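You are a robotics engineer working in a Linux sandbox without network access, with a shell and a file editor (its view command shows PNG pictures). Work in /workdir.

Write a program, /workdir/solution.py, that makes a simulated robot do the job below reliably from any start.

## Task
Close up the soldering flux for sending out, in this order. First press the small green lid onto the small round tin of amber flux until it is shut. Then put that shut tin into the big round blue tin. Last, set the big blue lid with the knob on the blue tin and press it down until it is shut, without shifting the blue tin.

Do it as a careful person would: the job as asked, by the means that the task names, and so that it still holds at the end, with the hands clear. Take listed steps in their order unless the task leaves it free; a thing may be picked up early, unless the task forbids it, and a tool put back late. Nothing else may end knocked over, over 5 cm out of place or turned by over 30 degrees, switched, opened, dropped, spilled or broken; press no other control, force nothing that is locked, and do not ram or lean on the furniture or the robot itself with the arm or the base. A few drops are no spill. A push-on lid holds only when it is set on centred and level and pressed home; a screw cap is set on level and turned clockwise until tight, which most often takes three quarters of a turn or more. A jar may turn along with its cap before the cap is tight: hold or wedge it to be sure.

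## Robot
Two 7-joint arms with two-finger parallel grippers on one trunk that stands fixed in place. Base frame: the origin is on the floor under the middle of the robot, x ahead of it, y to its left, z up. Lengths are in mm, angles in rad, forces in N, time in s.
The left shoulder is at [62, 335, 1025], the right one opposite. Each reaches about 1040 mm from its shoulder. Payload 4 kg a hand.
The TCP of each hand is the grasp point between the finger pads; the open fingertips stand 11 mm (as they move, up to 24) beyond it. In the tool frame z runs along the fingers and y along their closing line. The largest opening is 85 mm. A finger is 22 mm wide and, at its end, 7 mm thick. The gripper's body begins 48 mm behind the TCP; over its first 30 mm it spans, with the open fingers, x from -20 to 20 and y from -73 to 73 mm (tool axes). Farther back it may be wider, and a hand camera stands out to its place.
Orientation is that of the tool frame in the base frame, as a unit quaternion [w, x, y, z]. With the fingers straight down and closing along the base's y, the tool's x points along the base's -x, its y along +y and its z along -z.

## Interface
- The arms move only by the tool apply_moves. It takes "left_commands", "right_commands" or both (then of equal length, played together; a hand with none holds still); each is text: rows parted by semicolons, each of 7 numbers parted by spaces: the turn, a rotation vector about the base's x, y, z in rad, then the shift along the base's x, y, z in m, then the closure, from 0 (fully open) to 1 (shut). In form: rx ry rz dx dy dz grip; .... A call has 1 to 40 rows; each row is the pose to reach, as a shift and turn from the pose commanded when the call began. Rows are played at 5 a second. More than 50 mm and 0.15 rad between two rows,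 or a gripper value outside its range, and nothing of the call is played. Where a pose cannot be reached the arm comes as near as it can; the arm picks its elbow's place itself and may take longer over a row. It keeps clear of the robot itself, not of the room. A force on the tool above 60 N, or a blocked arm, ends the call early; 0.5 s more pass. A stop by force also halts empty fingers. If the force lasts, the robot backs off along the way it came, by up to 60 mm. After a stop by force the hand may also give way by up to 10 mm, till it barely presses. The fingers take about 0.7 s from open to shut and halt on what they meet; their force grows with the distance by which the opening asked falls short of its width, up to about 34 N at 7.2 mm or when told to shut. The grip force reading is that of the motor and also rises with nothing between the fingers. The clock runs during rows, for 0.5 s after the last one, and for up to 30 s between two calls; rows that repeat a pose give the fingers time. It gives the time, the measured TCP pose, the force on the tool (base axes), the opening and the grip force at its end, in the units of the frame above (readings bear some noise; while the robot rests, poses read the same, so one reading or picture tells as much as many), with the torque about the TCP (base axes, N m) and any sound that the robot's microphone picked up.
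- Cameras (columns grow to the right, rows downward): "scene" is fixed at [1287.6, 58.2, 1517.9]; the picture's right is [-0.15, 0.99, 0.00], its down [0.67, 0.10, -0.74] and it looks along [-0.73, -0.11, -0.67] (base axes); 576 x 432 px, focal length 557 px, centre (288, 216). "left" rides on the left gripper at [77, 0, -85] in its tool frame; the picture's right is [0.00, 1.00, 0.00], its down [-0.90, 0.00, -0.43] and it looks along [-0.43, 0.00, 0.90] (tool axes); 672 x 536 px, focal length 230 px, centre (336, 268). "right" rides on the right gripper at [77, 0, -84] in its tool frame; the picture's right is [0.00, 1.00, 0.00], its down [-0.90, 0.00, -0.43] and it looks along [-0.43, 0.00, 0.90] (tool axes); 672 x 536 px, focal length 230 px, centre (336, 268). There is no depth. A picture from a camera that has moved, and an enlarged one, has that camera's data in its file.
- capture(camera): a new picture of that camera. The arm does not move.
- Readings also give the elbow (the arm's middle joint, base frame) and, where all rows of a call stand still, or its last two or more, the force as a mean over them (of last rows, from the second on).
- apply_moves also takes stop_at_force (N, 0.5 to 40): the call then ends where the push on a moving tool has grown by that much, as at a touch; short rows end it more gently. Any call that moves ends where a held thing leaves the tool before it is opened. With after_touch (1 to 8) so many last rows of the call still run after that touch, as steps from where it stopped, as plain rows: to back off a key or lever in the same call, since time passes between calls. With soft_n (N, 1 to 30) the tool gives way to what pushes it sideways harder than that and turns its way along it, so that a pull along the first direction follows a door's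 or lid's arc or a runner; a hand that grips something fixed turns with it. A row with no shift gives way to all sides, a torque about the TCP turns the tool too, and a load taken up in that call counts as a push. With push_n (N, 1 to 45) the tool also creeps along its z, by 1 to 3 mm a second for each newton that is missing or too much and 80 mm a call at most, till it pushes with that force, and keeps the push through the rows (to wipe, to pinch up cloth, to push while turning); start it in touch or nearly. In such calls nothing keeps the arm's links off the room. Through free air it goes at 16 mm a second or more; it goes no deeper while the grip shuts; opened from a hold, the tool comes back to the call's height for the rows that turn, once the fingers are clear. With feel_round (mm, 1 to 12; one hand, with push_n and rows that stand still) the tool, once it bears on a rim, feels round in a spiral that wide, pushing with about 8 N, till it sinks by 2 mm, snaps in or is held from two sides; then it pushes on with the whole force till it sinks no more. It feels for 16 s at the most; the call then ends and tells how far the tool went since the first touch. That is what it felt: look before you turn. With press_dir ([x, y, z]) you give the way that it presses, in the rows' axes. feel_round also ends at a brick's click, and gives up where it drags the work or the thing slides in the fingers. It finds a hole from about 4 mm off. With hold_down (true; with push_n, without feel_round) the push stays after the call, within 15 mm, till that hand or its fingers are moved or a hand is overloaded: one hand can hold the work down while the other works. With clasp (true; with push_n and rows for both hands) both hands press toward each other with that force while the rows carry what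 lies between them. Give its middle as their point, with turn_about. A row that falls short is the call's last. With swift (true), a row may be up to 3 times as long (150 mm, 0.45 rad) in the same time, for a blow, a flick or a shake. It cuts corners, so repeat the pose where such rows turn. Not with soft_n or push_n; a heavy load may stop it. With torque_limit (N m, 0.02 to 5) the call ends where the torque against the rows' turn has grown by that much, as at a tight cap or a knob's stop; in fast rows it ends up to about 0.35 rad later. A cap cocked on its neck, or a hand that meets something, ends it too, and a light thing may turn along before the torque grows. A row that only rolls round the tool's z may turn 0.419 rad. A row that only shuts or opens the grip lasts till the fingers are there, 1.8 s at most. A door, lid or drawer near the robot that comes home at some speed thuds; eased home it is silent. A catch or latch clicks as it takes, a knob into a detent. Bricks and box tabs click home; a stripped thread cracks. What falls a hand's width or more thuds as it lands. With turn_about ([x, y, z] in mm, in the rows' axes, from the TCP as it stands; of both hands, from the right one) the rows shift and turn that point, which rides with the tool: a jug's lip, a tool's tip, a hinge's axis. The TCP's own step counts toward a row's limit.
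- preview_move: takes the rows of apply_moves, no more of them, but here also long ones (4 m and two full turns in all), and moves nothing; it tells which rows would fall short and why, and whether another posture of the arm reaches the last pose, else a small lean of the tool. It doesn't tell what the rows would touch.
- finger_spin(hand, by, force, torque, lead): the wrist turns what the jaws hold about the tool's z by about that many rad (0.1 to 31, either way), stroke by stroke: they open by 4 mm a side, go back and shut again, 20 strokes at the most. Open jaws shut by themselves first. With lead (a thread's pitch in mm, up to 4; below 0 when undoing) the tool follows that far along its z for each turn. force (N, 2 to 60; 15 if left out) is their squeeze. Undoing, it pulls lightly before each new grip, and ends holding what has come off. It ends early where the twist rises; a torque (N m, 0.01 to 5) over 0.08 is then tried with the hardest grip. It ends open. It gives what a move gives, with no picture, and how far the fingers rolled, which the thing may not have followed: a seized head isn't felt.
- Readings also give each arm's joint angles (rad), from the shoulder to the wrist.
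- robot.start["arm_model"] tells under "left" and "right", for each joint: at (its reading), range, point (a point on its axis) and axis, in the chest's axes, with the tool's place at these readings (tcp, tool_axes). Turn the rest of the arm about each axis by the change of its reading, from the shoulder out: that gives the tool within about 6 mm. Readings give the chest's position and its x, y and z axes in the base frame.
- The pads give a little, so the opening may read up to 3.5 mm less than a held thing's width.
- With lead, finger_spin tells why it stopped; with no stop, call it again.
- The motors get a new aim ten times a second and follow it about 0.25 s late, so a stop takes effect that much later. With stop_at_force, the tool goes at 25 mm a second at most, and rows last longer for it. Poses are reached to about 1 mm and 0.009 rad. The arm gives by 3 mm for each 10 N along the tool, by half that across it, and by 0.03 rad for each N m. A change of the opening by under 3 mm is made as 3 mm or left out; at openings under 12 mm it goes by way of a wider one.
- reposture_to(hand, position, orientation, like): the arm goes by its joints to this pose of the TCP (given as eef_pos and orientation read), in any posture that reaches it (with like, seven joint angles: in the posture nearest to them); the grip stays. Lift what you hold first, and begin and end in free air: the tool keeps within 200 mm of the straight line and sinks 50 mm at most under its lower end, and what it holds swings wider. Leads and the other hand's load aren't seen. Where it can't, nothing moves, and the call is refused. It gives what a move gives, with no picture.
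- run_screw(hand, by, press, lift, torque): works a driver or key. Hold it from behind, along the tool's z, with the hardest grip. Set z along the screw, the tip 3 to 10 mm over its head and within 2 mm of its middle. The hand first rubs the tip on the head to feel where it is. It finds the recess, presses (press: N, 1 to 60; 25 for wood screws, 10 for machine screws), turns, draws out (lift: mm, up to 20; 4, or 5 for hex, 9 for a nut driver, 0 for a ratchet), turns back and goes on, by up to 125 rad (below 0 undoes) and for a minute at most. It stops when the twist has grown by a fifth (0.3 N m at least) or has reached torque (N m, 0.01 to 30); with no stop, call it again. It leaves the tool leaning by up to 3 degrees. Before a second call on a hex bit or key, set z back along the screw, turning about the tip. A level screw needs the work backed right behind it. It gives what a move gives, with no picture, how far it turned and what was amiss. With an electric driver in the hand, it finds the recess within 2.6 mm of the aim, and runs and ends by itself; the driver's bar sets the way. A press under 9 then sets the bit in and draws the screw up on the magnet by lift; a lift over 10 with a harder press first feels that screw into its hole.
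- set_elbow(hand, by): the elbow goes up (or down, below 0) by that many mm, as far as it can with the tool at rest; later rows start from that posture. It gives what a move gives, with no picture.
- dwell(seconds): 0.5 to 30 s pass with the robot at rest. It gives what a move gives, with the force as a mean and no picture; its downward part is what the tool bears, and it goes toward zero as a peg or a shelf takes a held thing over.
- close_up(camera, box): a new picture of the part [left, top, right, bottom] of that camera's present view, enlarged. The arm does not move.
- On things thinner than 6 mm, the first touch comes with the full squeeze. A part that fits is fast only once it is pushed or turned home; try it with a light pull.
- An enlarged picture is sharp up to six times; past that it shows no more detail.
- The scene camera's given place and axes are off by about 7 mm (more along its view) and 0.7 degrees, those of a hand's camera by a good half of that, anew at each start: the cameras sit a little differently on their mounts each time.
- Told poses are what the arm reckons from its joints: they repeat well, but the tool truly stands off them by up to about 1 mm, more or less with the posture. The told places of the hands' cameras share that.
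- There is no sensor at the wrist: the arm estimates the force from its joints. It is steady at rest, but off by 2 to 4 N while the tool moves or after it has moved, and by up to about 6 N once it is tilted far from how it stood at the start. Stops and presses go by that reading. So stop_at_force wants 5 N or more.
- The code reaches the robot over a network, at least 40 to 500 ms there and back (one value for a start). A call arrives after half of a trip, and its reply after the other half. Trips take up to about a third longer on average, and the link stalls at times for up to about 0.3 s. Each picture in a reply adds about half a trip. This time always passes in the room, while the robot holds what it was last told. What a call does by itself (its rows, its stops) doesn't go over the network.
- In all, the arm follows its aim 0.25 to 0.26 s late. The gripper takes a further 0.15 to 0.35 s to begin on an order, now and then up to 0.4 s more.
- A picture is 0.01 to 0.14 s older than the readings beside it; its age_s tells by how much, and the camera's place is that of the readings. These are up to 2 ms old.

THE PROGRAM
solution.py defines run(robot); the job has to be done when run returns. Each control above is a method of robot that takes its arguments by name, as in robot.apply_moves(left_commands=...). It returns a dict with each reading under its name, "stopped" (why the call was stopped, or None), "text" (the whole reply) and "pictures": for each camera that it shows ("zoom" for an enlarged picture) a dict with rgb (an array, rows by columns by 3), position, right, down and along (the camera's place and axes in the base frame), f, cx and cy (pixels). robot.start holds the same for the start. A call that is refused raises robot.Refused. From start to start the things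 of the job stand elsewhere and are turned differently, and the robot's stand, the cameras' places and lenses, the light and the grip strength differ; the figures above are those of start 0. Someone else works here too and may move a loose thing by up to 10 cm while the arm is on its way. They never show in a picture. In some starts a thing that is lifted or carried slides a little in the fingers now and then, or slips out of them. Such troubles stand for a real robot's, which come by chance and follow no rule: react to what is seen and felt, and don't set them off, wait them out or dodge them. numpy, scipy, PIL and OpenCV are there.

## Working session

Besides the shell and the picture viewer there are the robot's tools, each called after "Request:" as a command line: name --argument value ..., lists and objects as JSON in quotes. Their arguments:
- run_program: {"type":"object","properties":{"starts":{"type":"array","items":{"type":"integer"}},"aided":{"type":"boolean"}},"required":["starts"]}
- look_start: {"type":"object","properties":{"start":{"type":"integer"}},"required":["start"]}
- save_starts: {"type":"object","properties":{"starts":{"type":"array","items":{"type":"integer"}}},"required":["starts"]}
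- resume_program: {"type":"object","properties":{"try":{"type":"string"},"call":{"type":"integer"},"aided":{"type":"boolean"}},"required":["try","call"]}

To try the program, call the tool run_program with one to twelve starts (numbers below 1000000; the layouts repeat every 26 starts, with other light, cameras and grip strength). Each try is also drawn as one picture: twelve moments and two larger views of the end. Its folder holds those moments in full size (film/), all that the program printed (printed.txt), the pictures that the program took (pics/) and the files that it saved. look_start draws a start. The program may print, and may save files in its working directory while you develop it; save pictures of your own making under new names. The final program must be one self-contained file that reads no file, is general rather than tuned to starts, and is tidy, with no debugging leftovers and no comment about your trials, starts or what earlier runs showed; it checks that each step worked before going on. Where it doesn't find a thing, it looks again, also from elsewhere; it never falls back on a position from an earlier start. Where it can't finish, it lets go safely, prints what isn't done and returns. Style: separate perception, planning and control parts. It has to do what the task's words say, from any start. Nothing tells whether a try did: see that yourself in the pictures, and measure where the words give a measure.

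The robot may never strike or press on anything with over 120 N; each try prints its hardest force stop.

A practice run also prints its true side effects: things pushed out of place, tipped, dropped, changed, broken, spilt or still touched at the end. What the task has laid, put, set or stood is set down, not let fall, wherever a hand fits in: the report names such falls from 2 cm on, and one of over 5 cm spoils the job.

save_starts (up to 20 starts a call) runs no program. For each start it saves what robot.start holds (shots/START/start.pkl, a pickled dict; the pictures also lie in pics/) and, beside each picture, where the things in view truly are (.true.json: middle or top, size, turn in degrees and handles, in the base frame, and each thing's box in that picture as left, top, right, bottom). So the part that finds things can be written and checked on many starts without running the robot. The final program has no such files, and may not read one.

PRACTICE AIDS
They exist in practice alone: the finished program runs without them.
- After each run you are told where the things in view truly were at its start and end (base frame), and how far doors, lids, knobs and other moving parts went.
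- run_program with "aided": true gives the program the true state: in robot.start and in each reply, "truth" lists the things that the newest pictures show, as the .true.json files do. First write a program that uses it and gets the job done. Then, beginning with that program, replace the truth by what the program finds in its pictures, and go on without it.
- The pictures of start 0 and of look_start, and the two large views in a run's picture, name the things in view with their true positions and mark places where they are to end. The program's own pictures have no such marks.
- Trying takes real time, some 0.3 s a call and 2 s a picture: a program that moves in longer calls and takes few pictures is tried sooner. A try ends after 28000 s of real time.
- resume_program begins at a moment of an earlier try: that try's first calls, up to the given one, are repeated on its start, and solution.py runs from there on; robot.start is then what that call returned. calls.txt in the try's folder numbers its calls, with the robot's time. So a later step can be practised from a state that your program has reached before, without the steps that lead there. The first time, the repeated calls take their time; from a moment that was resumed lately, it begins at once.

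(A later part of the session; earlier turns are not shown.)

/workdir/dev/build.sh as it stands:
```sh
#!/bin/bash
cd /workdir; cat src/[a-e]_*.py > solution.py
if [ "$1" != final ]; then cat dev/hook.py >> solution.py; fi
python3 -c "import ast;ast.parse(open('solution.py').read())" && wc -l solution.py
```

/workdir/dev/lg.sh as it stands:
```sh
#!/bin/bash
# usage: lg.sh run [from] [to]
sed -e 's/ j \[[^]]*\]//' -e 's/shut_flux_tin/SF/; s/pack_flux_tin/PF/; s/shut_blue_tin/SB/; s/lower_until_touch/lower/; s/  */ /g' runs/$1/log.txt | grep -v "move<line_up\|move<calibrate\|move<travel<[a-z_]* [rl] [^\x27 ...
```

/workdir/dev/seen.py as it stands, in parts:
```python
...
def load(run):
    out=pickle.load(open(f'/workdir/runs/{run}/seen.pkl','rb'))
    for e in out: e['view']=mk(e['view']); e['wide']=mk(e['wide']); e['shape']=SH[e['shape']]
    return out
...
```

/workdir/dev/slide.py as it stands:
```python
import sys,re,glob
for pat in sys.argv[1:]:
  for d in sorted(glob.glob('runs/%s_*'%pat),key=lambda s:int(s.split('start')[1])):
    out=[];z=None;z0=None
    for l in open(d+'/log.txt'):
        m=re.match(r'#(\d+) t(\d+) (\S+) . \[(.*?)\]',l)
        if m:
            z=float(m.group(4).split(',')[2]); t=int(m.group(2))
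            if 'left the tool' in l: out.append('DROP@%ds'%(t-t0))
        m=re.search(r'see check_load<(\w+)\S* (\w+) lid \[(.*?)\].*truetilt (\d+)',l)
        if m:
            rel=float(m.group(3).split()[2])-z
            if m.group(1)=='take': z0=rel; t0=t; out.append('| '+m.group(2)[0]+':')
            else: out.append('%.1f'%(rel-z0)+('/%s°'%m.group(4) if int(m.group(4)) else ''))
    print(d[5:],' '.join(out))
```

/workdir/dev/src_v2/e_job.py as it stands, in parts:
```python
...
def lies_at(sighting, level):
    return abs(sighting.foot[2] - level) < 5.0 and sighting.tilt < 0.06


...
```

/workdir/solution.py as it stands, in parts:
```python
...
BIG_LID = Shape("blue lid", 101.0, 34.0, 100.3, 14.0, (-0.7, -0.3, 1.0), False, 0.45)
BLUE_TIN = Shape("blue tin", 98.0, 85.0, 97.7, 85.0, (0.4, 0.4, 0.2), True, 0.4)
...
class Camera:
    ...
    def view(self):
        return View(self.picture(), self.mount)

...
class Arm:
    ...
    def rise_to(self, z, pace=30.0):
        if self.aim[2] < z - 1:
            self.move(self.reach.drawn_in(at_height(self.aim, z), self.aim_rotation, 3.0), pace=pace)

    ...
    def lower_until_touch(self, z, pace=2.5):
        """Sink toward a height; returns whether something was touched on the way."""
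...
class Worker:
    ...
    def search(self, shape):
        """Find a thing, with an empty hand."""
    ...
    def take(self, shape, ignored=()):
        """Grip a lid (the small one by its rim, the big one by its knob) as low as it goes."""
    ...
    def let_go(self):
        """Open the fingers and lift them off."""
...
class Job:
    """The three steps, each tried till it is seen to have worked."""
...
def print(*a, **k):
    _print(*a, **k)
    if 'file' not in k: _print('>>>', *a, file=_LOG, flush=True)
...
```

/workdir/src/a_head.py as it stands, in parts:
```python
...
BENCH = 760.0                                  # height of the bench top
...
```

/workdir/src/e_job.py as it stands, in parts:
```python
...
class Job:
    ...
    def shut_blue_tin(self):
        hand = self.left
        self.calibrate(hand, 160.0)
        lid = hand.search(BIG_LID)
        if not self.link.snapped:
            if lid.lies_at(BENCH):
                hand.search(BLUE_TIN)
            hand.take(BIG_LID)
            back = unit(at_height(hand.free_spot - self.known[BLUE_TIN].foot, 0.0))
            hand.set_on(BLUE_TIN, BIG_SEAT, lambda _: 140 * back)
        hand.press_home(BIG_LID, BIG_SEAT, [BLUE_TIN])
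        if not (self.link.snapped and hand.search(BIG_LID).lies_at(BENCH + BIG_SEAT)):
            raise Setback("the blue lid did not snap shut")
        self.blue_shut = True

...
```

```bash
cd /workdir && grep -n "^#1[5-6][0-9] \|^#18[0-4] \|^#199\|^#20[0-3] \|^#2[12][0-9] " runs/022_start54/log.txt | sed -e 's/ j \[[^]]*\]//' | cut -c1-200; echo; grep -n "^#1[01][0-9] \|^#13[0-9] " runs/022_start58/log.txt | sed -e 's/ j \[[^]]*\]//' | cut -c1-200
```

```text
121:#150 t289 move<hover<search l [694.9, 43.1, 919.9] F [-1.2, 1.9, 1.1] w 85.2  
123:#153 t292 set_opening<approach<take l [694.9, 43.2, 920.1] F [-1.1, 2.0, 1.0] w 46.4  
124:#154 t296 move<go_over<travel l [736.0, 302.0, 919.9] F [-0.1, 0.4, -0.2] w 46.4  
125:#155 t298 move<travel<approach l [735.6, 302.0, 848.0] F [0.6, 0.3, 0.4] w 46.4  
127:#158 t301 move<approach<take l [735.9, 302.0, 827.2] F [-0.7, 1.1, 0.3] w 46.4  
128:#159 t305 lower_until_touch<take<shut_blue_tin l [736.3, 301.2, 802.3] F [-1.4, 0.4, 1.4] w 46.4  ['touch']
129:#160 t306 move<take<shut_blue_tin l [735.8, 301.2, 804.8] F [-1.1, 1.0, 1.1] w 46.4  
130:#161 t308 set_opening<take<shut_blue_tin l [735.9, 301.6, 804.8] F [-2.1, -0.1, 1.8] w 21.2  
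132:#164 t311 move<rise_to<go_over l [736.1, 301.6, 886.9] F [-1.9, 1.7, -0.3] w 10.4  ['stopped in row 8 (left hand): the held thing left the tool; the commanded pose is now the measured one']
134:#165 t313 recover l [736.1, 301.6, 886.9] F [-2.0, 1.7, -0.2] w 10.4  
135:#166 t315 set_opening<let_go<recover l [736.1, 301.6, 886.9] F [-2.0, 1.8, -0.2] w 46.4  
136:#167 t317 move<rise_to<let_go l [736.7, 302.0, 932.0] F [-1.1, 1.3, -0.2] w 46.4  
146:#180 t340 set_opening<take<shut_blue_tin l [736.7, 303.5, 804.7] F [-1.3, 1.6, 0.6] w 21.2  
148:#183 t343 move<rise_to<go_over l [736.9, 302.8, 880.4] F [-1.2, 0.7, 0.0] w 10.4  ['stopped in row 8 (left hand): the held thing left the tool; the commanded pose is now the measured one']
150:#184 t344 recover l [737.0, 302.8, 880.5] F [-1.1, 0.7, 0.2] w 10.4  
162:#199 t372 set_opening<take<shut_blue_tin l [736.6, 302.8, 804.6] F [-2.0, 1.3, 2.6] w 20.8  
164:#202 t375 move<rise_to<go_over l [736.6, 302.8, 859.1] F [-1.1, 1.7, 0.6] w 10.4  ['stopped in row 6 (left hand): the held thing left the tool; the commanded pose is now the measured one']
166:#203 t376 recover l [736.5, 302.6, 859.0] F [-0.6, 1.2, 1.4] w 10.4  
173:#212 t392 move<go_over<travel l [735.3, 305.1, 919.8] F [-0.9, -0.3, -0.7] w 46.4  
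174:#213 t394 move<travel<approach l [735.0, 305.0, 847.6] F [-1.3, 0.0, 0.6] w 46.4  
176:#216 t397 move<approach<take l [735.3, 304.8, 827.1] F [-0.7, 0.0, 1.2] w 46.4  
177:#217 t401 lower_until_touch<take<shut_blue_tin l [735.4, 304.7, 802.3] F [-1.6, 0.4, 2.7] w 46.4  ['touch']
178:#218 t402 move<take<shut_blue_tin l [735.3, 304.9, 804.5] F [-0.5, 0.9, 1.2] w 46.4  
179:#219 t405 set_opening<take<shut_blue_tin l [735.2, 304.9, 804.7] F [-1.0, 1.3, 1.6] w 21.2  
181:#222 t408 move<rise_to<go_over l [734.9, 304.9, 909.8] F [-1.8, -0.1, -0.4] w 20.8  
182:#223 t412 move<go_over<travel l [730.9, 170.0, 909.5] F [-0.2, 1.8, 0.2] w 20.8  
184:#226 t417 move<hold_over<set_on l [724.8, 28.7, 910.1] F [0.4, 0.8, -0.8] w 20.8  
186:#229 t420 move<line_up<_l l [725.1, 28.9, 893.7] F [-0.5, 0.9, -0.3] w 20.8  

79:#101 t209 move<hover<search l [655.8, 82.3, 920.1] F [-1.6, -1.3, -0.2] w 85.2  
81:#104 t212 set_opening<approach<take l [655.8, 82.2, 920.1] F [-2.0, -1.0, 0.5] w 46.5  
82:#105 t216 move<go_over<travel l [739.8, 299.6, 919.5] F [-1.5, 0.0, 1.2] w 46.5  
83:#106 t218 move<travel<approach l [739.8, 300.0, 847.4] F [-0.5, 0.1, 0.9] w 46.5  
85:#109 t222 move<approach<take l [739.5, 299.8, 826.4] F [-0.6, -0.8, 0.0] w 46.5  
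86:#110 t225 lower_until_touch<take<shut_blue_tin l [739.9, 299.8, 802.7] F [-1.0, -0.5, 1.0] w 46.5  ['touch']
87:#111 t227 move<take<shut_blue_tin l [740.1, 299.6, 804.6] F [0.2, -0.7, 1.0] w 46.5  
88:#112 t229 set_opening<take<shut_blue_tin l [740.0, 299.6, 804.9] F [-1.1, 0.0, 2.2] w 21.2  
90:#115 t232 move<rise_to<go_over l [739.5, 300.0, 866.2] F [0.1, -0.1, 2.9] w 10.5  ['stopped in row 7 (left hand): the held thing left the tool; the commanded pose is now the measured one']
92:#116 t233 recover l [739.6, 300.1, 866.0] F [0.0, -0.1, 2.9] w 10.5  
93:#117 t236 set_opening<let_go<recover l [739.6, 300.1, 866.0] F [0.0, -0.2, 2.8] w 46.5  
94:#118 t237 move<rise_to<let_go l [739.2, 300.3, 911.2] F [-1.2, -0.5, 0.0] w 46.5  
95:#119 t239 move<rise_to<recover l [739.3, 300.1, 920.1] F [-1.9, -0.9, 0.9] w 46.5  
103:#130 t259 lower_until_touch<take<shut_blue_tin l [738.2, 298.4, 802.7] F [0.1, -1.7, 2.2] w 46.5  ['touch']
104:#131 t260 move<take<shut_blue_tin l [738.5, 298.5, 804.8] F [-0.2, -1.2, 1.5] w 46.5  
105:#132 t263 set_opening<take<shut_blue_tin l [738.6, 298.8, 805.1] F [1.1, -1.6, 0.1] w 21.2  
107:#135 t267 move<rise_to<go_over l [738.1, 298.8, 911.0] F [0.0, -0.3, 0.5] w 21.2  
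108:#136 t270 move<go_over<travel l [718.4, 206.7, 911.2] F [0.8, -0.2, -0.7] w 21.2  
110:#139 t275 move<hold_over<set_on l [686.1, 69.5, 911.3] F [-1.7, -0.2, -0.9] w 21.2  
```

```bash
cd /workdir && python3 dev/slide.py 009 010 011 012 013 014 015 020 021 2>&1 | cut -c1-200
```

```text
009_start0 | g: 0.9 0.5/7° 0.1/1° | g: -0.1 | b: 0.3
010_start1 | g: 0.1 1.0/3° 0.0/7° -0.3/1° 1.6/8° | g: -0.2 -0.1/7° 0.7/17° | g: 0.1 | g: -0.0 | g: 0.3 | g: 0.7 | g: 0.2 | g: 0.7
010_start2 | g: -0.1 | g: | g: | g: 0.0
010_start3 | g: 0.0 -0.4/1° -0.7/1° -0.2/1° -0.7 | g: | g: | g: 0.4/1° | g: -0.4 | b: DROP@4s | b: -0.2
010_start4 | g: -0.1 | g: -0.2 | b: 0.0
010_start5 | g: | g: 0.2 0.2 | g: 0.4 | b: 0.6
010_start7 | g: DROP@6s | g: 0.4 | g: 0.2 | b: DROP@5s | b: 0.4
011_start1 | g: -0.0 0.9 0.9 0.9 1.4 1.5 2.0/1° 2.0/1° 2.8 2.6 2.8/1°
011_start5 | g: -0.7 0.3 -0.0 0.6 1.0 1.1 1.6 1.3/1° 1.7/1° 1.6 2.1/1° 2.5/6° 3.0/1° 3.1/1° 2.7/1° 2.3/6° 3.1/1° 2.8/1° 2.9/1° 3.6/2° 3.6/1° 3.8/1°
012_start4 | b: -0.1 | b: | b:
013_start1 | g: -0.1 | g: -0.0 | b: -0.3
013_start2 | g: -0.0 | g: 0.0 | b: 0.1
013_start6 | g: 0.1 | g: -0.0 | b: -0.1
013_start8 | g: -0.2 | g: 0.6 | b: 0.1
013_start9 | g: -0.0 | g: -0.0 | b: 0.1
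013_start10 | g: 0.0 | g: -0.5 | b: -0.1
013_start11 | g: -0.1 | g: 0.2 | b: -0.1
013_start12 | g: -0.2 | g: 0.4 | b: 0.5
014_start26 | g: 0.1 | g: 0.5 | b: DROP@3s | b: DROP@2s | b: DROP@2s | b: DROP@2s | b: DROP@2s | b: -5.9/2° -5.1/5°
014_start27 | g: 0.1 | g: 0.0 | b: 0.1
014_start29 | g: -0.2 | g: -0.2 | b: -0.1
014_start30 | g: 0.3 | g: -0.2 | b: 0.8
014_start33 | g: -0.2 | g: -0.4 | b: DROP@5s | b: -5.2/1°
014_start36 | g: 0.1 | g: 0.6 | b: -0.1
015_start3 | g: 0.2 | g: 0.4 | b: -3.5/1°
015_start7 | g: 0.2 | g: 0.4 | b: -0.2
015_start26 | g: DROP@9s | g: -0.6/6° | g: -0.3 | b: DROP@2s | b: -5.3/1°
015_start28 | g: 0.2 | g: 0.3 | b: -2.4/1°
015_start31 | g: 0.5 | g: -0.1 | b: -1.4/8° -1.5/2° -2.5/6° | b: 0.4
015_start32 | g: -0.0 | g: -0.2 | b: 0.3
015_start33 | g: 0.2 | g: -0.3 | b: DROP@2s | b: 0.4
015_start34 | g: -0.0 | g: -0.3 | b: 0.2
020_start35 | g: 0.3 | g: -0.2 | b: 0.1
020_start37 | g: 0.1 | g: -0.2 | b: 0.5
020_start38 | g: 0.2 | g: 0.4 | b: -2.7/8° | b: -1.4/7° | b: 0.1
020_start52 | g: 0.5 | g: 0.1 | b: -0.1
021_start0 | b: | b: | b: 0.4
021_start2 | b: | b: | b: -0.0
021_start5 | b: | b: | b: -0.2
021_start6 | b: | b: | b: 0.3
```

```bash
cd /workdir && cat > dev/exp_pull.py <<'EOF'
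# ---- experiment: after the job, lift by the knob and see whether the tin comes along
_jobrun = Job.run
def _jr(self):
    _jobrun(self)
    hand = self.left
    hand.search(BIG_LID)
    hand.take(BIG_LID, [BLUE_TIN])
    try:
        hand.arm.rise_to(hand.arm.aim[2] + 15, pace=5.0)
    except Setback as s: print('pull:', s)
    hand.scene.view()
    print('after lifting 15 mm: tin', _TRUE['spares tin']['centre'], 'lid', _TRUE['lid']['centre'], 'snapped', self.link.snapped, 'F', hand.arm.force)
    hand.arm.lower_until_touch(hand.arm.aim[2] - 25)
    hand.let_go()
Job.run = _jr
EOF
dev/build.sh && cat dev/exp_pull.py >> solution.py
```

```text
1210 solution.py
```

Request:
run_program --starts '[61,62,63,64]' --aided true

```text
start 61: the program ran to its end; ended at 374 s after 212 calls; force stops 0; side effects: none; picture: runs/023_start61/film.png
truly, at the start (base frame, mm): flux tin middle [655.0, -208.0, 769.0], turned -79.0 degrees; spares tin middle [693.0, 39.0, 802.0], turned 96.0 degrees; lid middle [740.0, 300.0, 777.0], turned -90.0 degrees
truly, at the end (base frame, mm): spares tin middle [693.0, 38.0, 802.0], turned 96.0 degrees; lid middle [693.0, 38.0, 849.0], turned -112.0 degrees; red meter lead middle [903.0, 103.0, 763.0]; torch charging plug middle [688.0, -651.0, 797.0], turned -90.0 degrees; torch slider middle [631.0, -655.0, 792.0], slid to 0.0 (shut 0.0, open 7.0); yellow torch middle [649.0, -655.0, 775.0], turned -90.0 degrees; red meter probe middle [999.0, 125.0, 766.0], turned 180.0 degrees; voltmeter dial middle [986.0, 200.0, 793.0], turned to 0.0 degrees (shut 0.0, open 90.0); new power switch button middle [946.0, -165.0, 765.0], slid to -0.0 (shut 0.0, open 3.0); black meter lead middle [925.0, 283.0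, 763.0]; new power switch middle [957.0, -178.0, 766.0], turned 130.0 degrees; blue voltmeter middle [1000.0, 200.0, 774.0], turned -90.0 degrees; soldering iron switch middle [649.0, -735.0, 800.0], turned to -12.0 degrees (shut -12.0, open 12.0); new power switch button middle [1024.0, -100.0, 765.0], slid to -0.0 (shut 0.0, open 3.0); power strip switch middle [740.0, -735.0, 800.0], turned to 12.0 degrees (shut -12.0, open 12.0); teal cross screwdriver middle [1043.0, -138.0, 774.0], turned 38.0 degrees
truly, parts that move: torch slider slides from 0 (shut) to 7 (open) mm: 0 at the start, 0 to 0 on the way, 0 at the end; soldering iron switch turns from -12 (shut) to 12 (open) degrees: -12 at the start, -12 to -12 on the way, -12 at the end; power strip switch turns from -12 (shut) to 12 (open) degrees: 12 at the start, 12 to 12 on the way, 12 at the end; new power switch button slides from 0 (shut) to 3 (open) mm: -0 at the start, -0 to -0 on the way, -0 at the end; worn power switch button slides from 0 (shut) to 3 (open) mm: -0 at the start, -0 to -0 on the way, -0 at the end; voltmeter dial turns from 0 (shut) to 90 (open) degrees: 0 at the start, 0 to 0 on the way, 0 at the end
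Setback: the green lid has turned in the fingers.
after lifting 15 mm: tin [693.0, 38.0, 802.0] lid [694.0, 37.0, 864.0] snapped False F [ 0.4 -0.7 -1.2]
All three steps are done.

start 62: the program ran to its end; ended at 284 s after 167 calls; force stops 0; side effects: none; picture: runs/023_start62/film.png
truly, at the start (base frame, mm): flux tin middle [638.0, -101.0, 769.0], turned -42.0 degrees; spares tin middle [710.0, 50.0, 802.0], turned -90.0 degrees; lid middle [690.0, 300.0, 777.0], turned -90.0 degrees
truly, at the end (base frame, mm): spares tin middle [710.0, 50.0, 802.0], turned -90.0 degrees; lid middle [711.0, 50.0, 849.0], turned -110.0 degrees; red meter lead middle [853.0, 103.0, 763.0]; red meter probe middle [949.0, 125.0, 766.0], turned 180.0 degrees; voltmeter dial middle [936.0, 200.0, 793.0], turned to 0.0 degrees (shut 0.0, open 90.0); torch charging plug middle [638.0, -651.0, 797.0], turned -90.0 degrees; blue voltmeter middle [950.0, 200.0, 774.0], turned -90.0 degrees; torch slider middle [581.0, -655.0, 792.0], slid to 0.0 (shut 0.0, open 7.0); new power switch button middle [896.0, -165.0, 765.0], slid to -0.0 (shut 0.0, open 3.0); black meter lead middle [875.0, 283.0, 763.0]; yellow torch middle [599.0, -655.0, 775.0], turned -90.0 degrees; new power switch middle [907.0, -178.0, 766.0], turned 130.0 degrees; new power switch button middle [974.0, -100.0, 765.0], slid to -0.0 (shut 0.0, open 3.0); new power switch middle [984.0, -112.0, 766.0], turned 130.0 degrees; teal cross screwdriver middle [993.0, -138.0, 774.0], turned 38.0 degrees; soldering iron switch middle [599.0, -735.0, 800.0], turned to -12.0 degrees (shut -12.0, open 12.0)
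truly, parts that move: voltmeter dial turns from 0 (shut) to 90 (open) degrees: 0 at the start, 0 to 0 on the way, 0 at the end; torch slider slides from 0 (shut) to 7 (open) mm: 0 at the start, 0 to 0 on the way, 0 at the end; soldering iron switch turns from -12 (shut) to 12 (open) degrees: -12 at the start, -12 to -12 on the way, -12 at the end; power strip switch turns from -12 (shut) to 12 (open) degrees: 12 at the start, 12 to 12 on the way, 12 at the end; new power switch button slides from 0 (shut) to 3 (open) mm: -0 at the start, -0 to -0 on the way, -0 at the end; brass wool slides from 0 (shut) to 11 (open) mm: -0 at the start, -0 to -0 on the way, -0 at the end
after lifting 15 mm: tin [710.0, 50.0, 802.0] lid [711.0, 50.0, 864.0] snapped False F [-0.9  1.7 -2.3]
All three steps are done.

start 63: the program ran to its end; ended at 440 s after 225 calls; force stops 0; side effects: none; picture: runs/023_start63/film.png
truly, at the start (base frame, mm): flux tin middle [590.0, -119.0, 769.0], turned -54.0 degrees; spares tin middle [680.0, 49.0, 802.0], turned 81.0 degrees; lid middle [690.0, 300.0, 777.0], turned -90.0 degrees
truly, at the end (base frame, mm): spares tin middle [680.0, 49.0, 802.0], turned 81.0 degrees; lid middle [681.0, 49.0, 849.0], turned -113.0 degrees; red meter lead middle [853.0, 103.0, 763.0]; red meter probe middle [949.0, 125.0, 766.0], turned 180.0 degrees; torch charging plug middle [638.0, -651.0, 797.0], turned -90.0 degrees; torch slider middle [581.0, -655.0, 792.0], slid to 0.0 (shut 0.0, open 7.0); voltmeter dial middle [936.0, 200.0, 793.0], turned to 0.0 degrees (shut 0.0, open 90.0); yellow torch middle [599.0, -655.0, 775.0], turned -90.0 degrees; blue voltmeter middle [950.0, 200.0, 774.0], turned -90.0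 degrees; black meter lead middle [875.0, 283.0, 763.0]; new power switch button middle [896.0, -165.0, 765.0], slid to -0.0 (shut 0.0, open 3.0); new power switch middle [907.0, -178.0, 766.0], turned 130.0 degrees; new power switch button middle [974.0, -100.0, 765.0], slid to -0.0 (shut 0.0, open 3.0); new power switch middle [984.0, -112.0, 766.0], turned 130.0 degrees; soldering iron switch middle [599.0, -735.0, 800.0], turned to -12.0 degrees (shut -12.0, open 12.0); teal cross screwdriver middle [993.0, -138.0, 774.0], turned 38.0 degrees
truly, parts that move: voltmeter dial turns from 0 (shut) to 90 (open) degrees: 0 at the start, 0 to 0 on the way, 0 at the end; torch slider slides from 0 (shut) to 7 (open) mm: 0 at the start, 0 to 0 on the way, 0 at the end; soldering iron switch turns from -12 (shut) to 12 (open) degrees: -12 at the start, -12 to -12 on the way, -12 at the end; power strip switch turns from -12 (shut) to 12 (open) degrees: 12 at the start, 12 to 12 on the way, 12 at the end; new power switch button slides from 0 (shut) to 3 (open) mm: -0 at the start, -0 to -0 on the way, -0 at the end; brass wool slides from 0 (shut) to 11 (open) mm: -0 at the start, -0 to -0 on the way, -0 at the end
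Setback: the blue lid has turned in the fingers.
Setback: the blue lid has turned in the fingers.
after lifting 15 mm: tin [680.0, 49.0, 802.0] lid [681.0, 49.0, 864.0] snapped False F [-0.1  1.4 -1.9]
All three steps are done.

start 64: the program ran to its end; ended at 366 s after 210 calls; force stops 0; side effects: none; picture: runs/023_start64/film.png
truly, at the start (base frame, mm): flux tin middle [598.0, -202.0, 769.0], turned 19.0 degrees; spares tin middle [655.0, 0.0, 802.0], turned -87.0 degrees; lid middle [690.0, 300.0, 777.0], turned -90.0 degrees
truly, at the end (base frame, mm): spares tin middle [654.0, -1.0, 802.0], turned -87.0 degrees; lid middle [655.0, -2.0, 849.0], turned -118.0 degrees; red meter lead middle [853.0, 103.0, 763.0]; torch charging plug middle [638.0, -651.0, 797.0], turned -90.0 degrees; torch slider middle [581.0, -655.0, 792.0], slid to 0.0 (shut 0.0, open 7.0); yellow torch middle [599.0, -655.0, 775.0], turned -90.0 degrees; new power switch button middle [896.0, -165.0, 765.0], slid to -0.0 (shut 0.0, open 3.0); red meter probe middle [949.0, 125.0, 766.0], turned 180.0 degrees; new power switch middle [907.0, -178.0, 766.0], turned 130.0 degrees; new power switch button middle [974.0, -100.0, 765.0], slid to -0.0 (shut 0.0, open 3.0); teal cross screwdriver middle [993.0, -138.0, 774.0], turned 38.0 degrees; soldering iron switch middle [599.0, -735.0, 800.0], turned to -12.0 degrees (shut -12.0, open 12.0); new power switch middle [984.0, -112.0, 766.0], turned 130.0 degrees; power strip switch middle [690.0, -735.0, 800.0], turned to 12.0 degrees (shut -12.0, open 12.0); worn power switch button middle [931.0, -528.0, 807.0], slid to -0.0 (shut 0.0, open 3.0); blue voltmeter middle [950.0, 200.0, 774.0], turned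 -90.0 degrees
truly, parts that move: voltmeter dial turns from 0 (shut) to 90 (open) degrees: 0 at the start, 0 to 0 on the way, 0 at the end; torch slider slides from 0 (shut) to 7 (open) mm: 0 at the start, 0 to 0 on the way, 0 at the end; soldering iron switch turns from -12 (shut) to 12 (open) degrees: -12 at the start, -12 to -12 on the way, -12 at the end; power strip switch turns from -12 (shut) to 12 (open) degrees: 12 at the start, 12 to 12 on the way, 12 at the end; new power switch button slides from 0 (shut) to 3 (open) mm: -0 at the start, -0 to -0 on the way, -0 at the end; worn power switch button slides from 0 (shut) to 3 (open) mm: -0 at the start, -0 to -0 on the way, -0 at the end
Setback: the blue lid has turned in the fingers.
after lifting 15 mm: tin [654.0, -1.0, 802.0] lid [654.0, -2.0, 864.0] snapped False F [-0.6  0.4 -3.3]
All three steps are done.
```

```bash
cd /workdir && for s in 61 62 63 64; do echo == $s; grep -n "snap\|pop\|heard" runs/023_start$s/log.txt | sed -e 's/ j \[[^]]*\]//' | cut -c1-200; done; tail -32 runs/023_start62/log.txt | sed -e 's/ j \[[^]]*\]//' | cut -c1-180; python3 dev/slide.py 023
```

```text
== 61
82:#101 t182 push<press<press_home r [659.3, -207.1, 805.5] F [-0.4, -0.9, 25.3] w 0.0 24 ['heard: snap']
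142:#176 t312 set_opening<let_go<set_on l [691.8, 39.9, 877.6] F [-0.4, 0.4, 1.4] w 46.5  ['heard: snap']
169:#208 t368 move<rise_to<_jr l [692.1, 39.1, 892.6] F [0.4, -0.7, -1.2] w 20.7  ['heard: pop']
170:>>> after lifting 15 mm: tin [693.0, 38.0, 802.0] lid [694.0, 37.0, 864.0] snapped False F [ 0.4 -0.7 -1.2]
172:#211 t372 set_opening<let_go<_jr l [691.9, 39.6, 877.9] F [0.0, -0.3, 1.6] w 46.5  ['heard: snap']
== 62
45:#56 t106 push<press<press_home r [638.2, -101.6, 804.7] F [0.1, -2.0, 24.4] w 0.0 24 ['heard: snap']
105:#131 t227 set_opening<let_go<set_on l [710.6, 51.0, 878.4] F [-1.1, 0.9, -0.6] w 46.4  ['heard: snap']
132:#163 t278 move<rise_to<_jr l [711.2, 51.1, 893.3] F [-0.9, 1.7, -2.3] w 20.9  ['heard: pop']
133:>>> after lifting 15 mm: tin [710.0, 50.0, 802.0] lid [711.0, 50.0, 864.0] snapped False F [-0.9  1.7 -2.3]
135:#166 t283 set_opening<let_go<_jr l [711.1, 51.0, 878.4] F [-0.8, 1.1, 0.1] w 46.4  ['heard: snap']
== 63
44:#55 t118 push<press<press_home r [591.7, -119.0, 805.9] F [-1.5, -0.5, 18.2] w 0.0 17 ['heard: snap']
153:#189 t372 set_opening<let_go<set_on l [679.5, 48.8, 876.6] F [0.4, 1.8, -1.7] w 45.6  ['heard: snap']
180:#221 t433 move<rise_to<_jr l [679.6, 49.9, 892.3] F [-0.1, 1.4, -1.9] w 21.1  ['heard: pop']
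181:>>> after lifting 15 mm: tin [680.0, 49.0, 802.0] lid [681.0, 49.0, 864.0] snapped False F [-0.1  1.4 -1.9]
183:#224 t438 set_opening<let_go<_jr l [679.8, 49.3, 876.7] F [0.9, 2.7, -0.6] w 45.6  ['heard: snap']
== 64
44:#55 t104 push<press<press_home r [599.9, -203.0, 805.7] F [-2.4, -2.4, 17.8] w 0.0 17 ['heard: snap']
138:#173 t304 set_opening<let_go<set_on l [653.3, 0.5, 877.7] F [-0.5, -0.9, 0.1] w 45.5  ['heard: snap']
166:#206 t360 move<rise_to<_jr l [652.8, -0.8, 892.0] F [-0.6, 0.4, -3.3] w 21.2  ['heard: pop']
167:>>> after lifting 15 mm: tin [654.0, -1.0, 802.0] lid [654.0, -2.0, 864.0] snapped False F [-0.6  0.4 -3.3]
169:#209 t365 set_opening<let_go<_jr l [653.3, -0.8, 877.6] F [-1.1, 0.6, -0.5] w 46.7  ['heard: snap']
#132 t228 move<rise_to<let_go l [710.3, 50.7, 923.7] F [-0.6, 1.2, -1.6] w 46.4  
#133 t231 set_opening<approach<press_home l [710.2, 50.7, 923.3] F [-0.5, 1.3, -1.5] w 0.0  
#134 t232 move<rise_to<go_over l [710.6, 51.1, 937.0] F [-0.4, 1.1, -0.4] w 0.0  
#135 t233 move<go_over<travel l [711.6, 50.1, 937.0] F [-0.6, 1.3, -0.6] w 0.0  
   see look<search<approach blue lid [712.64  49.97 832.63] tilt 0.0 sup 0.71 err [ 2.64 -0.03  0.63] truetilt 0
#138 t236 move<approach<press_home l [712.4, 49.9, 901.0] F [-0.8, 0.4, 0.1] w 0.0  
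#139 t238 lower_until_touch<press_home<shut_blue_tin l [712.5, 49.9, 893.5] F [-0.9, 1.0, -0.7] w 0.0  ['touch']
#140 t240 push<press<press_home l [712.1, 50.0, 893.4] F [0.7, 0.5, 10.2] w 0.0 10 
#141 t242 push<press<press_home l [712.0, 50.1, 893.3] F [-1.5, 1.0, 17.6] w 0.0 17 
#142 t244 push<press<press_home l [711.6, 50.2, 893.0] F [-0.3, 0.0, 24.8] w 0.0 24 
#143 t246 push<press<press_home l [712.4, 49.9, 893.4] F [-1.1, 1.6, 3.1] w 0.0 2 
#144 t248 press<press_home<shut_blue_tin l [711.5, 49.7, 902.5] F [-0.7, 0.8, -1.5] w 0.0  
#145 t249 move<rise_to<press_home l [711.8, 49.7, 937.8] F [-0.2, 0.7, -1.1] w 0.0  
   see look<search<shut_blue_tin blue lid [712.45  50.02 832.83] tilt 0.0 sup 0.71 err [2.45 0.02 0.83] truetilt 0
#148 t251 recover<_jr l [711.7, 49.7, 937.5] F [-0.2, 0.7, -1.2] w 0.0  
#149 t256 move<withdraw<_jr l [620.6, 419.2, 1009.8] F [1.0, -1.1, -0.2] w 0.0  
#150 t261 move<hover<search l [681.3, 64.0, 919.6] F [-1.2, 1.0, -0.6] w 0.0  
   see look<search<_jr blue lid [712.83  50.07 832.94] tilt 0.0 sup 0.79 err [2.83 0.07 0.94] truetilt 0
#153 t265 set_opening<approach<take l [681.3, 64.2, 919.8] F [-1.3, 1.0, -0.7] w 45.5  
#154 t266 move<go_over<travel l [711.9, 50.8, 920.0] F [-1.5, 0.8, -1.0] w 45.5  
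   see look<search<approach blue lid [712.36  50.05 832.95] tilt 0.0 sup 0.81 err [2.36 0.05 0.95] truetilt 0
#157 t269 move<approach<take l [710.7, 50.2, 899.0] F [-1.0, 1.9, 0.5] w 45.5  
#158 t273 lower_until_touch<take<_jr l [711.1, 51.3, 875.9] F [-1.7, 1.7, 0.8] w 46.0  ['touch']
#159 t274 move<take<_jr l [711.1, 51.3, 878.4] F [-1.2, 1.5, -0.6] w 45.5  
#160 t276 set_opening<take<_jr l [710.9, 51.0, 878.3] F [-1.2, 1.3, -0.6] w 20.9  
   see check_load<take<_jr blue lid [712.6   50.32 833.51] tilt 0.0 sup 0.69 err [1.6  0.32 1.51] truetilt 0
#163 t278 move<rise_to<_jr l [711.2, 51.1, 893.3] F [-0.9, 1.7, -2.3] w 20.9  ['heard: pop']
>>> after lifting 15 mm: tin [710.0, 50.0, 802.0] lid [711.0, 50.0, 864.0] snapped False F [-0.9  1.7 -2.3]
#165 t281 lower_until_touch<_jr<<module> l [711.1, 51.0, 878.4] F [-1.7, 1.5, 0.2] w 20.9  ['touch']
#166 t283 set_opening<let_go<_jr l [711.1, 51.0, 878.4] F [-0.8, 1.1, 0.1] w 46.4  ['heard: snap']
#167 t284 move<rise_to<let_go l [711.1, 50.5, 923.0] F [-0.8, 0.6, -1.8] w 46.4  
>>> All three steps are done.
023_start61 | g: -0.0 -0.3/6° | g: 0.2 | g: 0.7 | b: 0.2 | b:
023_start62 | g: -0.1 | g: -0.1 | b: 0.3 | b:
023_start63 | g: 0.0 | g: -13.8 | b: -1.9/6° | b: -2.2/7° | b: 0.4 | b:
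023_start64 | g: -0.7 | g: -0.2 | b: -2.1/3° -2.2/4° -2.7/7° | b: 0.2 | b:
```

```bash
cd /workdir && sed -n '143,147p' runs/023_start62/calls.txt | cut -c1-200; cat > solution.py <<'EOF'
import numpy as np
def run(robot):
    def mv(rows, g, **kw):
        r = robot.apply_moves(left_commands=";".join("0 0 0 %.5f %.5f %.5f %.3f" % (x/1000, y/1000, z/1000, g) for x, y, z in rows), **kw)
        t = {k['name']: k for k in r.get('truth') or []}
        print(r['left_eef_pos'], r['left_contact_force'], r['left_gripper_width'], [l for l in r['text'].splitlines() if 'heard' in l], r['stopped'] and r['stopped'][:30], t.get('lid', {}).get('centre'), t.get('spares tin', {}).get('centre'))
        return r
    r = mv([(0, 0, -k * 2.0) for k in range(1, 28)], 1, stop_at_force=6)
    for f in (20, 30, 38, 45, 2):
        mv([(0, 0, 0)] * 7, 1, push_n=f, press_dir=[0, 0, -1])
    r = mv([(0, 0, 5), (0, 0, 10), (0, 0, 10)], 1)
    p = np.array(r['left_eef_pos'])
    mv([(0, 0, 0)] * 5, 1 - 46 / 85)
    d = np.array([711.1, 51.3, 878.4]) - p
    mv([tuple(d * min(k / 8, 1)) for k in range(1, 11)], 1 - 46 / 85)
    mv([(0, 0, 0)] * 5, 1 - 10 / 85)
    for k in range(9):
        mv([(0, 0, 1.1)] * 4, 1 - 10 / 85)
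    print({k: v for k, v in [t for t in robot.capture(camera='scene')['truth'] if t['name'] == 'lid'][0].items()})
EOF
```

```text
143 245.8 s apply_moves
144 247.8 s apply_moves
145 249.2 s apply_moves
146 249.2 s capture
147 250.1 s close_up
```

Request:
resume_program --try "023_start62" --call 145 --aided true

```text
start 62: the program ran to its end; ended at 285 s after 20 calls; force stops 0; side effects: none; picture: runs/024_start62/film.png
truly, at the start (base frame, mm): flux tin middle [638.0, -101.0, 769.0], turned -42.0 degrees; spares tin middle [710.0, 50.0, 802.0], turned -90.0 degrees; lid middle [690.0, 300.0, 777.0], turned -90.0 degrees
truly, at the end (base frame, mm): flux tin middle [720.0, 53.0, 773.0], turned -33.0 degrees; spares tin middle [711.0, 49.0, 802.0], turned -90.0 degrees; lid middle [712.0, 49.0, 859.0], turned -110.0 degrees; flux tin lid middle [720.0, 53.0, 780.0], turned -64.0 degrees; red meter lead middle [853.0, 103.0, 763.0]; red meter probe middle [949.0, 125.0, 766.0], turned 180.0 degrees; voltmeter dial middle [936.0, 200.0, 793.0], turned to 0.0 degrees (shut 0.0, open 90.0); blue voltmeter middle [950.0, 200.0, 774.0], turned -90.0 degrees; new power switch button middle [896.0, -165.0, 765.0], slid to -0.0 (shut 0.0, open 3.0); black meter lead middle [875.0, 283.0, 763.0]; torch charging plug middle [638.0, -651.0, 797.0], turned -90.0 degrees; torch slider middle [581.0, -655.0, 792.0], slid to 0.0 (shut 0.0, open 7.0); new power switch middle [907.0, -178.0, 766.0], turned 130.0 degrees; new power switch button middle [974.0, -100.0, 765.0], slid to -0.0 (shut 0.0, open 3.0); yellow torch middle [599.0, -655.0, 775.0], turned -90.0 degrees; new power switch middle [984.0, -112.0, 766.0], turned 130.0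 degrees
truly, parts that move: voltmeter dial turns from 0 (shut) to 90 (open) degrees: 0 at the start, 0 to 0 on the way, 0 at the end; torch slider slides from 0 (shut) to 7 (open) mm: 0 at the start, 0 to 0 on the way, 0 at the end; soldering iron switch turns from -12 (shut) to 12 (open) degrees: -12 at the start, -12 to -12 on the way, -12 at the end; power strip switch turns from -12 (shut) to 12 (open) degrees: 12 at the start, 12 to 12 on the way, 12 at the end; new power switch button slides from 0 (shut) to 3 (open) mm: -0 at the start, -0 to -0 on the way, -0 at the end
[712.1, 49.9, 893.4] [-1.0, 0.9, -0.2] 0.0 [] stopped in row 26 (left hand): [710.0, 50.0, 849.0] [710.0, 50.0, 802.0]
[712.2, 49.9, 893.3] [-9.3, 4.6, 19.3] 0.0 [] None [711.0, 50.0, 849.0] [710.0, 50.0, 802.0]
[712.3, 49.8, 893.2] [-14.0, 6.7, 29.7] 0.0 [] None [711.0, 50.0, 849.0] [710.0, 50.0, 802.0]
[712.6, 49.7, 893.2] [-17.5, 8.2, 37.7] 0.0 [] None [711.0, 49.0, 849.0] [711.0, 49.0, 802.0]
[712.8, 49.7, 893.0] [-18.5, 9.4, 44.8] 0.0 [] None [712.0, 49.0, 849.0] [711.0, 49.0, 802.0]
[713.3, 49.3, 893.3] [0.5, 0.9, 2.4] 0.0 [] None [712.0, 49.0, 849.0] [711.0, 49.0, 802.0]
[712.3, 50.4, 900.6] [-0.7, 0.4, -1.0] 0.0 [] None [712.0, 49.0, 849.0] [711.0, 49.0, 802.0]
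[711.5, 49.7, 900.8] [-0.5, 0.6, -0.9] 45.5 [] None [712.0, 49.0, 849.0] [711.0, 49.0, 802.0]
[710.8, 50.4, 878.0] [-0.8, 1.3, 0.8] 45.5 [] None [712.0, 49.0, 849.0] [711.0, 49.0, 802.0]
[710.9, 50.5, 878.3] [-0.5, 1.6, 1.1] 20.9 [] None [712.0, 49.0, 849.0] [711.0, 49.0, 802.0]
[710.9, 50.5, 878.3] [-0.6, 1.2, -1.3] 20.9 [] None [712.0, 49.0, 849.0] [711.0, 49.0, 802.0]
[711.1, 50.5, 880.1] [-1.1, 1.0, -1.2] 20.9 ['heard: pop'] None [712.0, 49.0, 851.0] [711.0, 49.0, 802.0]
[711.1, 50.5, 881.0] [-1.0, 1.0, -1.4] 20.9 [] None [712.0, 49.0, 852.0] [711.0, 49.0, 802.0]
[711.1, 50.8, 882.5] [-1.4, 1.3, -1.5] 20.9 [] None [712.0, 49.0, 853.0] [711.0, 49.0, 802.0]
[710.9, 50.6, 883.1] [-1.4, 1.4, -1.5] 20.9 [] None [712.0, 49.0, 854.0] [711.0, 49.0, 802.0]
[711.0, 50.7, 884.7] [-1.2, 1.4, -1.5] 20.9 [] None [712.0, 49.0, 856.0] [711.0, 49.0, 802.0]
[710.8, 50.8, 885.6] [-1.2, 1.3, -1.5] 20.9 [] None [712.0, 49.0, 856.0] [711.0, 49.0, 802.0]
[710.9, 50.7, 886.2] [-1.3, 1.4, -1.6] 20.9 [] None [712.0, 49.0, 857.0] [711.0, 49.0, 802.0]
[710.9, 50.8, 888.1] [-1.1, 1.4, -1.5] 20.9 [] None [712.0, 49.0, 859.0] [711.0, 49.0, 802.0]
{'name': 'lid', 'centre': [712.0, 49.0, 859.0], 'size': [202.0, 202.0, 34.0], 'yaw': -110.0, 'tilt': 0, 'foot_top_z': [842.0, 876.0], 'handles': [[712.0, 49.0, 871.0]]}
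```

```bash
cd /workdir && dev/lg.sh 023_start63 | grep -n "lift_flux\|lower_into\|>>>\|hold_over blue" | cut -c1-190; python3 - <<'EOF'
import pickle,glob,re,numpy as np
for d in sorted(glob.glob('runs/02[23]_*')):
    S=pickle.load(open(d+'/seen.pkl','rb'))
    out={}
    for s in S:
        if s['true'] is None: continue
        c=tuple(s['true']['centre'][:2]); l=out.setdefault(s['shape'],[])
        if not l or np.hypot(l[-1][0]-c[0],l[-1][1]-c[1])>6: l.append(c)
    print(d[5:], {k:[tuple(map(int,c)) for c in v] for k,v in out.items()})
EOF
```

```text
30: see look<search<lift_flux_tin green lid [ 589.12 -119.11 772.99] tilt 0.0 sup 0.72 err [ 0.12 -0.11 0.99] truetilt 0
35:#68 t140 lower<take<lift_flux_tin r [587.2, -119.8, 779.7] F [0.2, -0.4, -1.0] w 68.8 ['touch']
36:#69 t141 move<take<lift_flux_tin r [587.2, -119.7, 782.5] F [1.3, -0.7, -2.1] w 68.8 
37: see check_load<take<lift_flux_tin green lid [ 588.9 -118.57 773.69] tilt 0.0 sup 0.90 err [-0.1 0.43 1.69] truetilt 0
38:#74 t149 move<go_over<lift_flux_tin r [545.6, -136.8, 804.8] F [0.3, 0.3, -1.6] w 58.0 
40: see look<lower_into_blue_tin<_jr blue tin [679.81 49.06 760.35] tilt 0.0 sup 0.59 err [-0.19 0.06 0.85] truetilt 0
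41: see check_load<lower_into_blue_tin<_jr green lid [689.11 54.73 868.89] tilt 0.0 sup 0.85 err [-0.89 -0.27 0.89] truetilt 0
42:#82 t165 lower<lower_into_blue_tin r [687.3, 53.6, 799.8] F [-0.6, -0.9, 0.2] w 58.0 ['touch']
58: see check_load<load_is_level<hold_over blue lid [681.4 52.2 864.87] tilt 6.4 sup 0.69 err [ 1.4 1.2 -0.13] truetilt 6
59:>>> Setback: the blue lid has turned in the fingers.
76: see check_load<load_is_level<hold_over blue lid [681.61 52.81 864.67] tilt 6.9 sup 0.69 err [1.61 1.81 0.67] truetilt 7
77:>>> Setback: the blue lid has turned in the fingers.
94: see check_load<load_is_level<hold_over blue lid [679.88 49.22 866.42] tilt 0.0 sup 0.68 err [-0.12 0.22 0.42] truetilt 0
115:>>> after lifting 15 mm: tin [680.0, 49.0, 802.0] lid [681.0, 49.0, 864.0] snapped False F [-0.1 1.4 -1.9]
117:>>> All three steps are done.
022_start53 {'blue tin': [(742, -35)], 'green lid': [(830, -200), (700, -266), (751, -32)], 'flux tin': [(700, -266)], 'blue lid': [(740, 350), (742, -36)]}
022_start54 {'blue tin': [(728, 28)], 'green lid': [(830, -250), (769, -375), (830, -251), (812, -386), (737, 33)], 'flux tin': [(811, -386)], 'blue lid': [(740, 300), (728, 27)]}
022_start55 {'blue tin': [(728, 64)], 'green lid': [(830, -250), (781, -135), (737, 69)], 'flux tin': [(782, -135)], 'blue lid': [(740, 300), (728, 63)]}
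022_start56 {'blue tin': [(682, -28)], 'green lid': [(780, -300), (804, -196), (691, -24)], 'flux tin': [(804, -196)], 'blue lid': [(690, 250), (681, -29)]}
022_start57 {'blue tin': [(759, 33)], 'green lid': [(880, -250), (812, -357), (768, 37)], 'flux tin': [(811, -357)], 'blue lid': [(790, 300), (757, 34)]}
022_start58 {'blue tin': [(686, 69)], 'green lid': [(830, -250), (677, -160), (694, 74)], 'flux tin': [(677, -160)], 'blue lid': [(740, 300), (686, 69)]}
022_start59 {'blue tin': [(693, -10)], 'green lid': [(780, -200), (597, -196), (702, -5)], 'flux tin': [(597, -197)], 'blue lid': [(690, 350), (693, -11)]}
022_start60 {'blue tin': [(733, 2)], 'green lid': [(880, -250), (757, -271), (743, 7)], 'flux tin': [(757, -270)], 'blue lid': [(790, 300), (733, 3)]}
023_start61 {'blue tin': [(693, 39)], 'green lid': [(830, -250), (656, -208), (831, -250), (658, -207), (701, 44)], 'flux tin': [(655, -208)], 'blue lid': [(740, 300), (692, 38)]}
023_start62 {'blue tin': [(710, 50)], 'green lid': [(780, -250), (638, -101), (719, 55)], 'flux tin': [(638, -101)], 'blue lid': [(690, 300), (710, 49)]}
023_start63 {'blue tin': [(680, 49)], 'green lid': [(780, -250), (590, -120), (690, 55)], 'flux tin': [(590, -119)], 'blue lid': [(690, 300), (680, 51), (690, 299), (680, 51), (690, 300), (680, 49)]}
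023_start64 {'blue tin': [(655, 0)], 'green lid': [(780, -250), (597, -202), (664, 5)], 'flux tin': [(598, -202)], 'blue lid': [(690, 300), (654, 1), (690, 299), (656, -1)]}
```

```bash
cd /workdir && python3 - <<'EOF'
p='src/e_job.py'; s=open(p).read()
s=s.replace("""            if lid.lies_at(BENCH):
                hand.search(BLUE_TIN)
""","""            if lid.lies_at(BENCH) or BLUE_TIN not in self.known:
                hand.search(BLUE_TIN)
""")
open(p,'w').write(s)
EOF
dev/build.sh final; python3 -m pyflakes solution.py 2>&1 | head; awk 'length>100{print FILENAME": "FNR": "length": "$0}' solution.py; python3 - <<'EOF'
import ast,re,collections
src=open('/workdir/solution.py').read(); t=ast.parse(src)
words=collections.Counter(re.findall(r'[A-Za-z_]\w*',src))
names=set()
for n in ast.walk(t):
    if isinstance(n,(ast.FunctionDef,ast.ClassDef)): names.add(n.name)
    if isinstance(n,ast.Name) and isinstance(n.ctx,ast.Store): names.add(n.id)
    if isinstance(n,ast.Attribute) and isinstance(n.ctx,ast.Store): names.add(n.attr)
    if isinstance(n,ast.arg): names.add(n.arg)
print('once:',[n for n in names if words[n]<2])
for f in ast.walk(t):
    if isinstance(f,ast.FunctionDef):
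        st={n.id for n in ast.walk(f) if isinstance(n,ast.Name) and isinstance(n.ctx,ast.Store)}|{a.arg for a in f.args.args}
        ld={n.id for n in ast.walk(f) if isinstance(n,ast.Name) and isinstance(n.ctx,ast.Load)}
        u=st-ld-{'_','self'}
        if u: print(f.name,u)
EOF
grep -n "open(\|truth\|pickle\|print(" solution.py
```

```text
1156 solution.py
python3.13: No module named pyflakes
solution.py: 582: 101:             self.move(self.aim + shift / 2, Rotation.from_rotvec(turn / 2) * self.aim_rotation, pace)
solution.py: 592: 101:             self.move(self.reach.drawn_in(at_height(self.aim, z), self.aim_rotation, 3.0), pace=pace)
solution.py: 804: 101:         guess = Sighting(arm.position + arm.rotation.apply(load.foot), arm.rotation.apply(load.axis))
solution.py: 911: 103:             rotation = self.arm.reach.choose(stops, SMALL_OPENING, self.obstacles(*ignored), [posture])
solution.py: 936: 103:                                   for offset in (-(HEADROOM + 12) * UP, aside(rotation))], [tin_shape])
once: []
1130:                print(f"Setback: {setback}.")
1152:        print(f"Gave up: {setback}.")
1156:    print("Not done: " + ", ".join(undone) + "." if undone else "All three steps are done.")
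```

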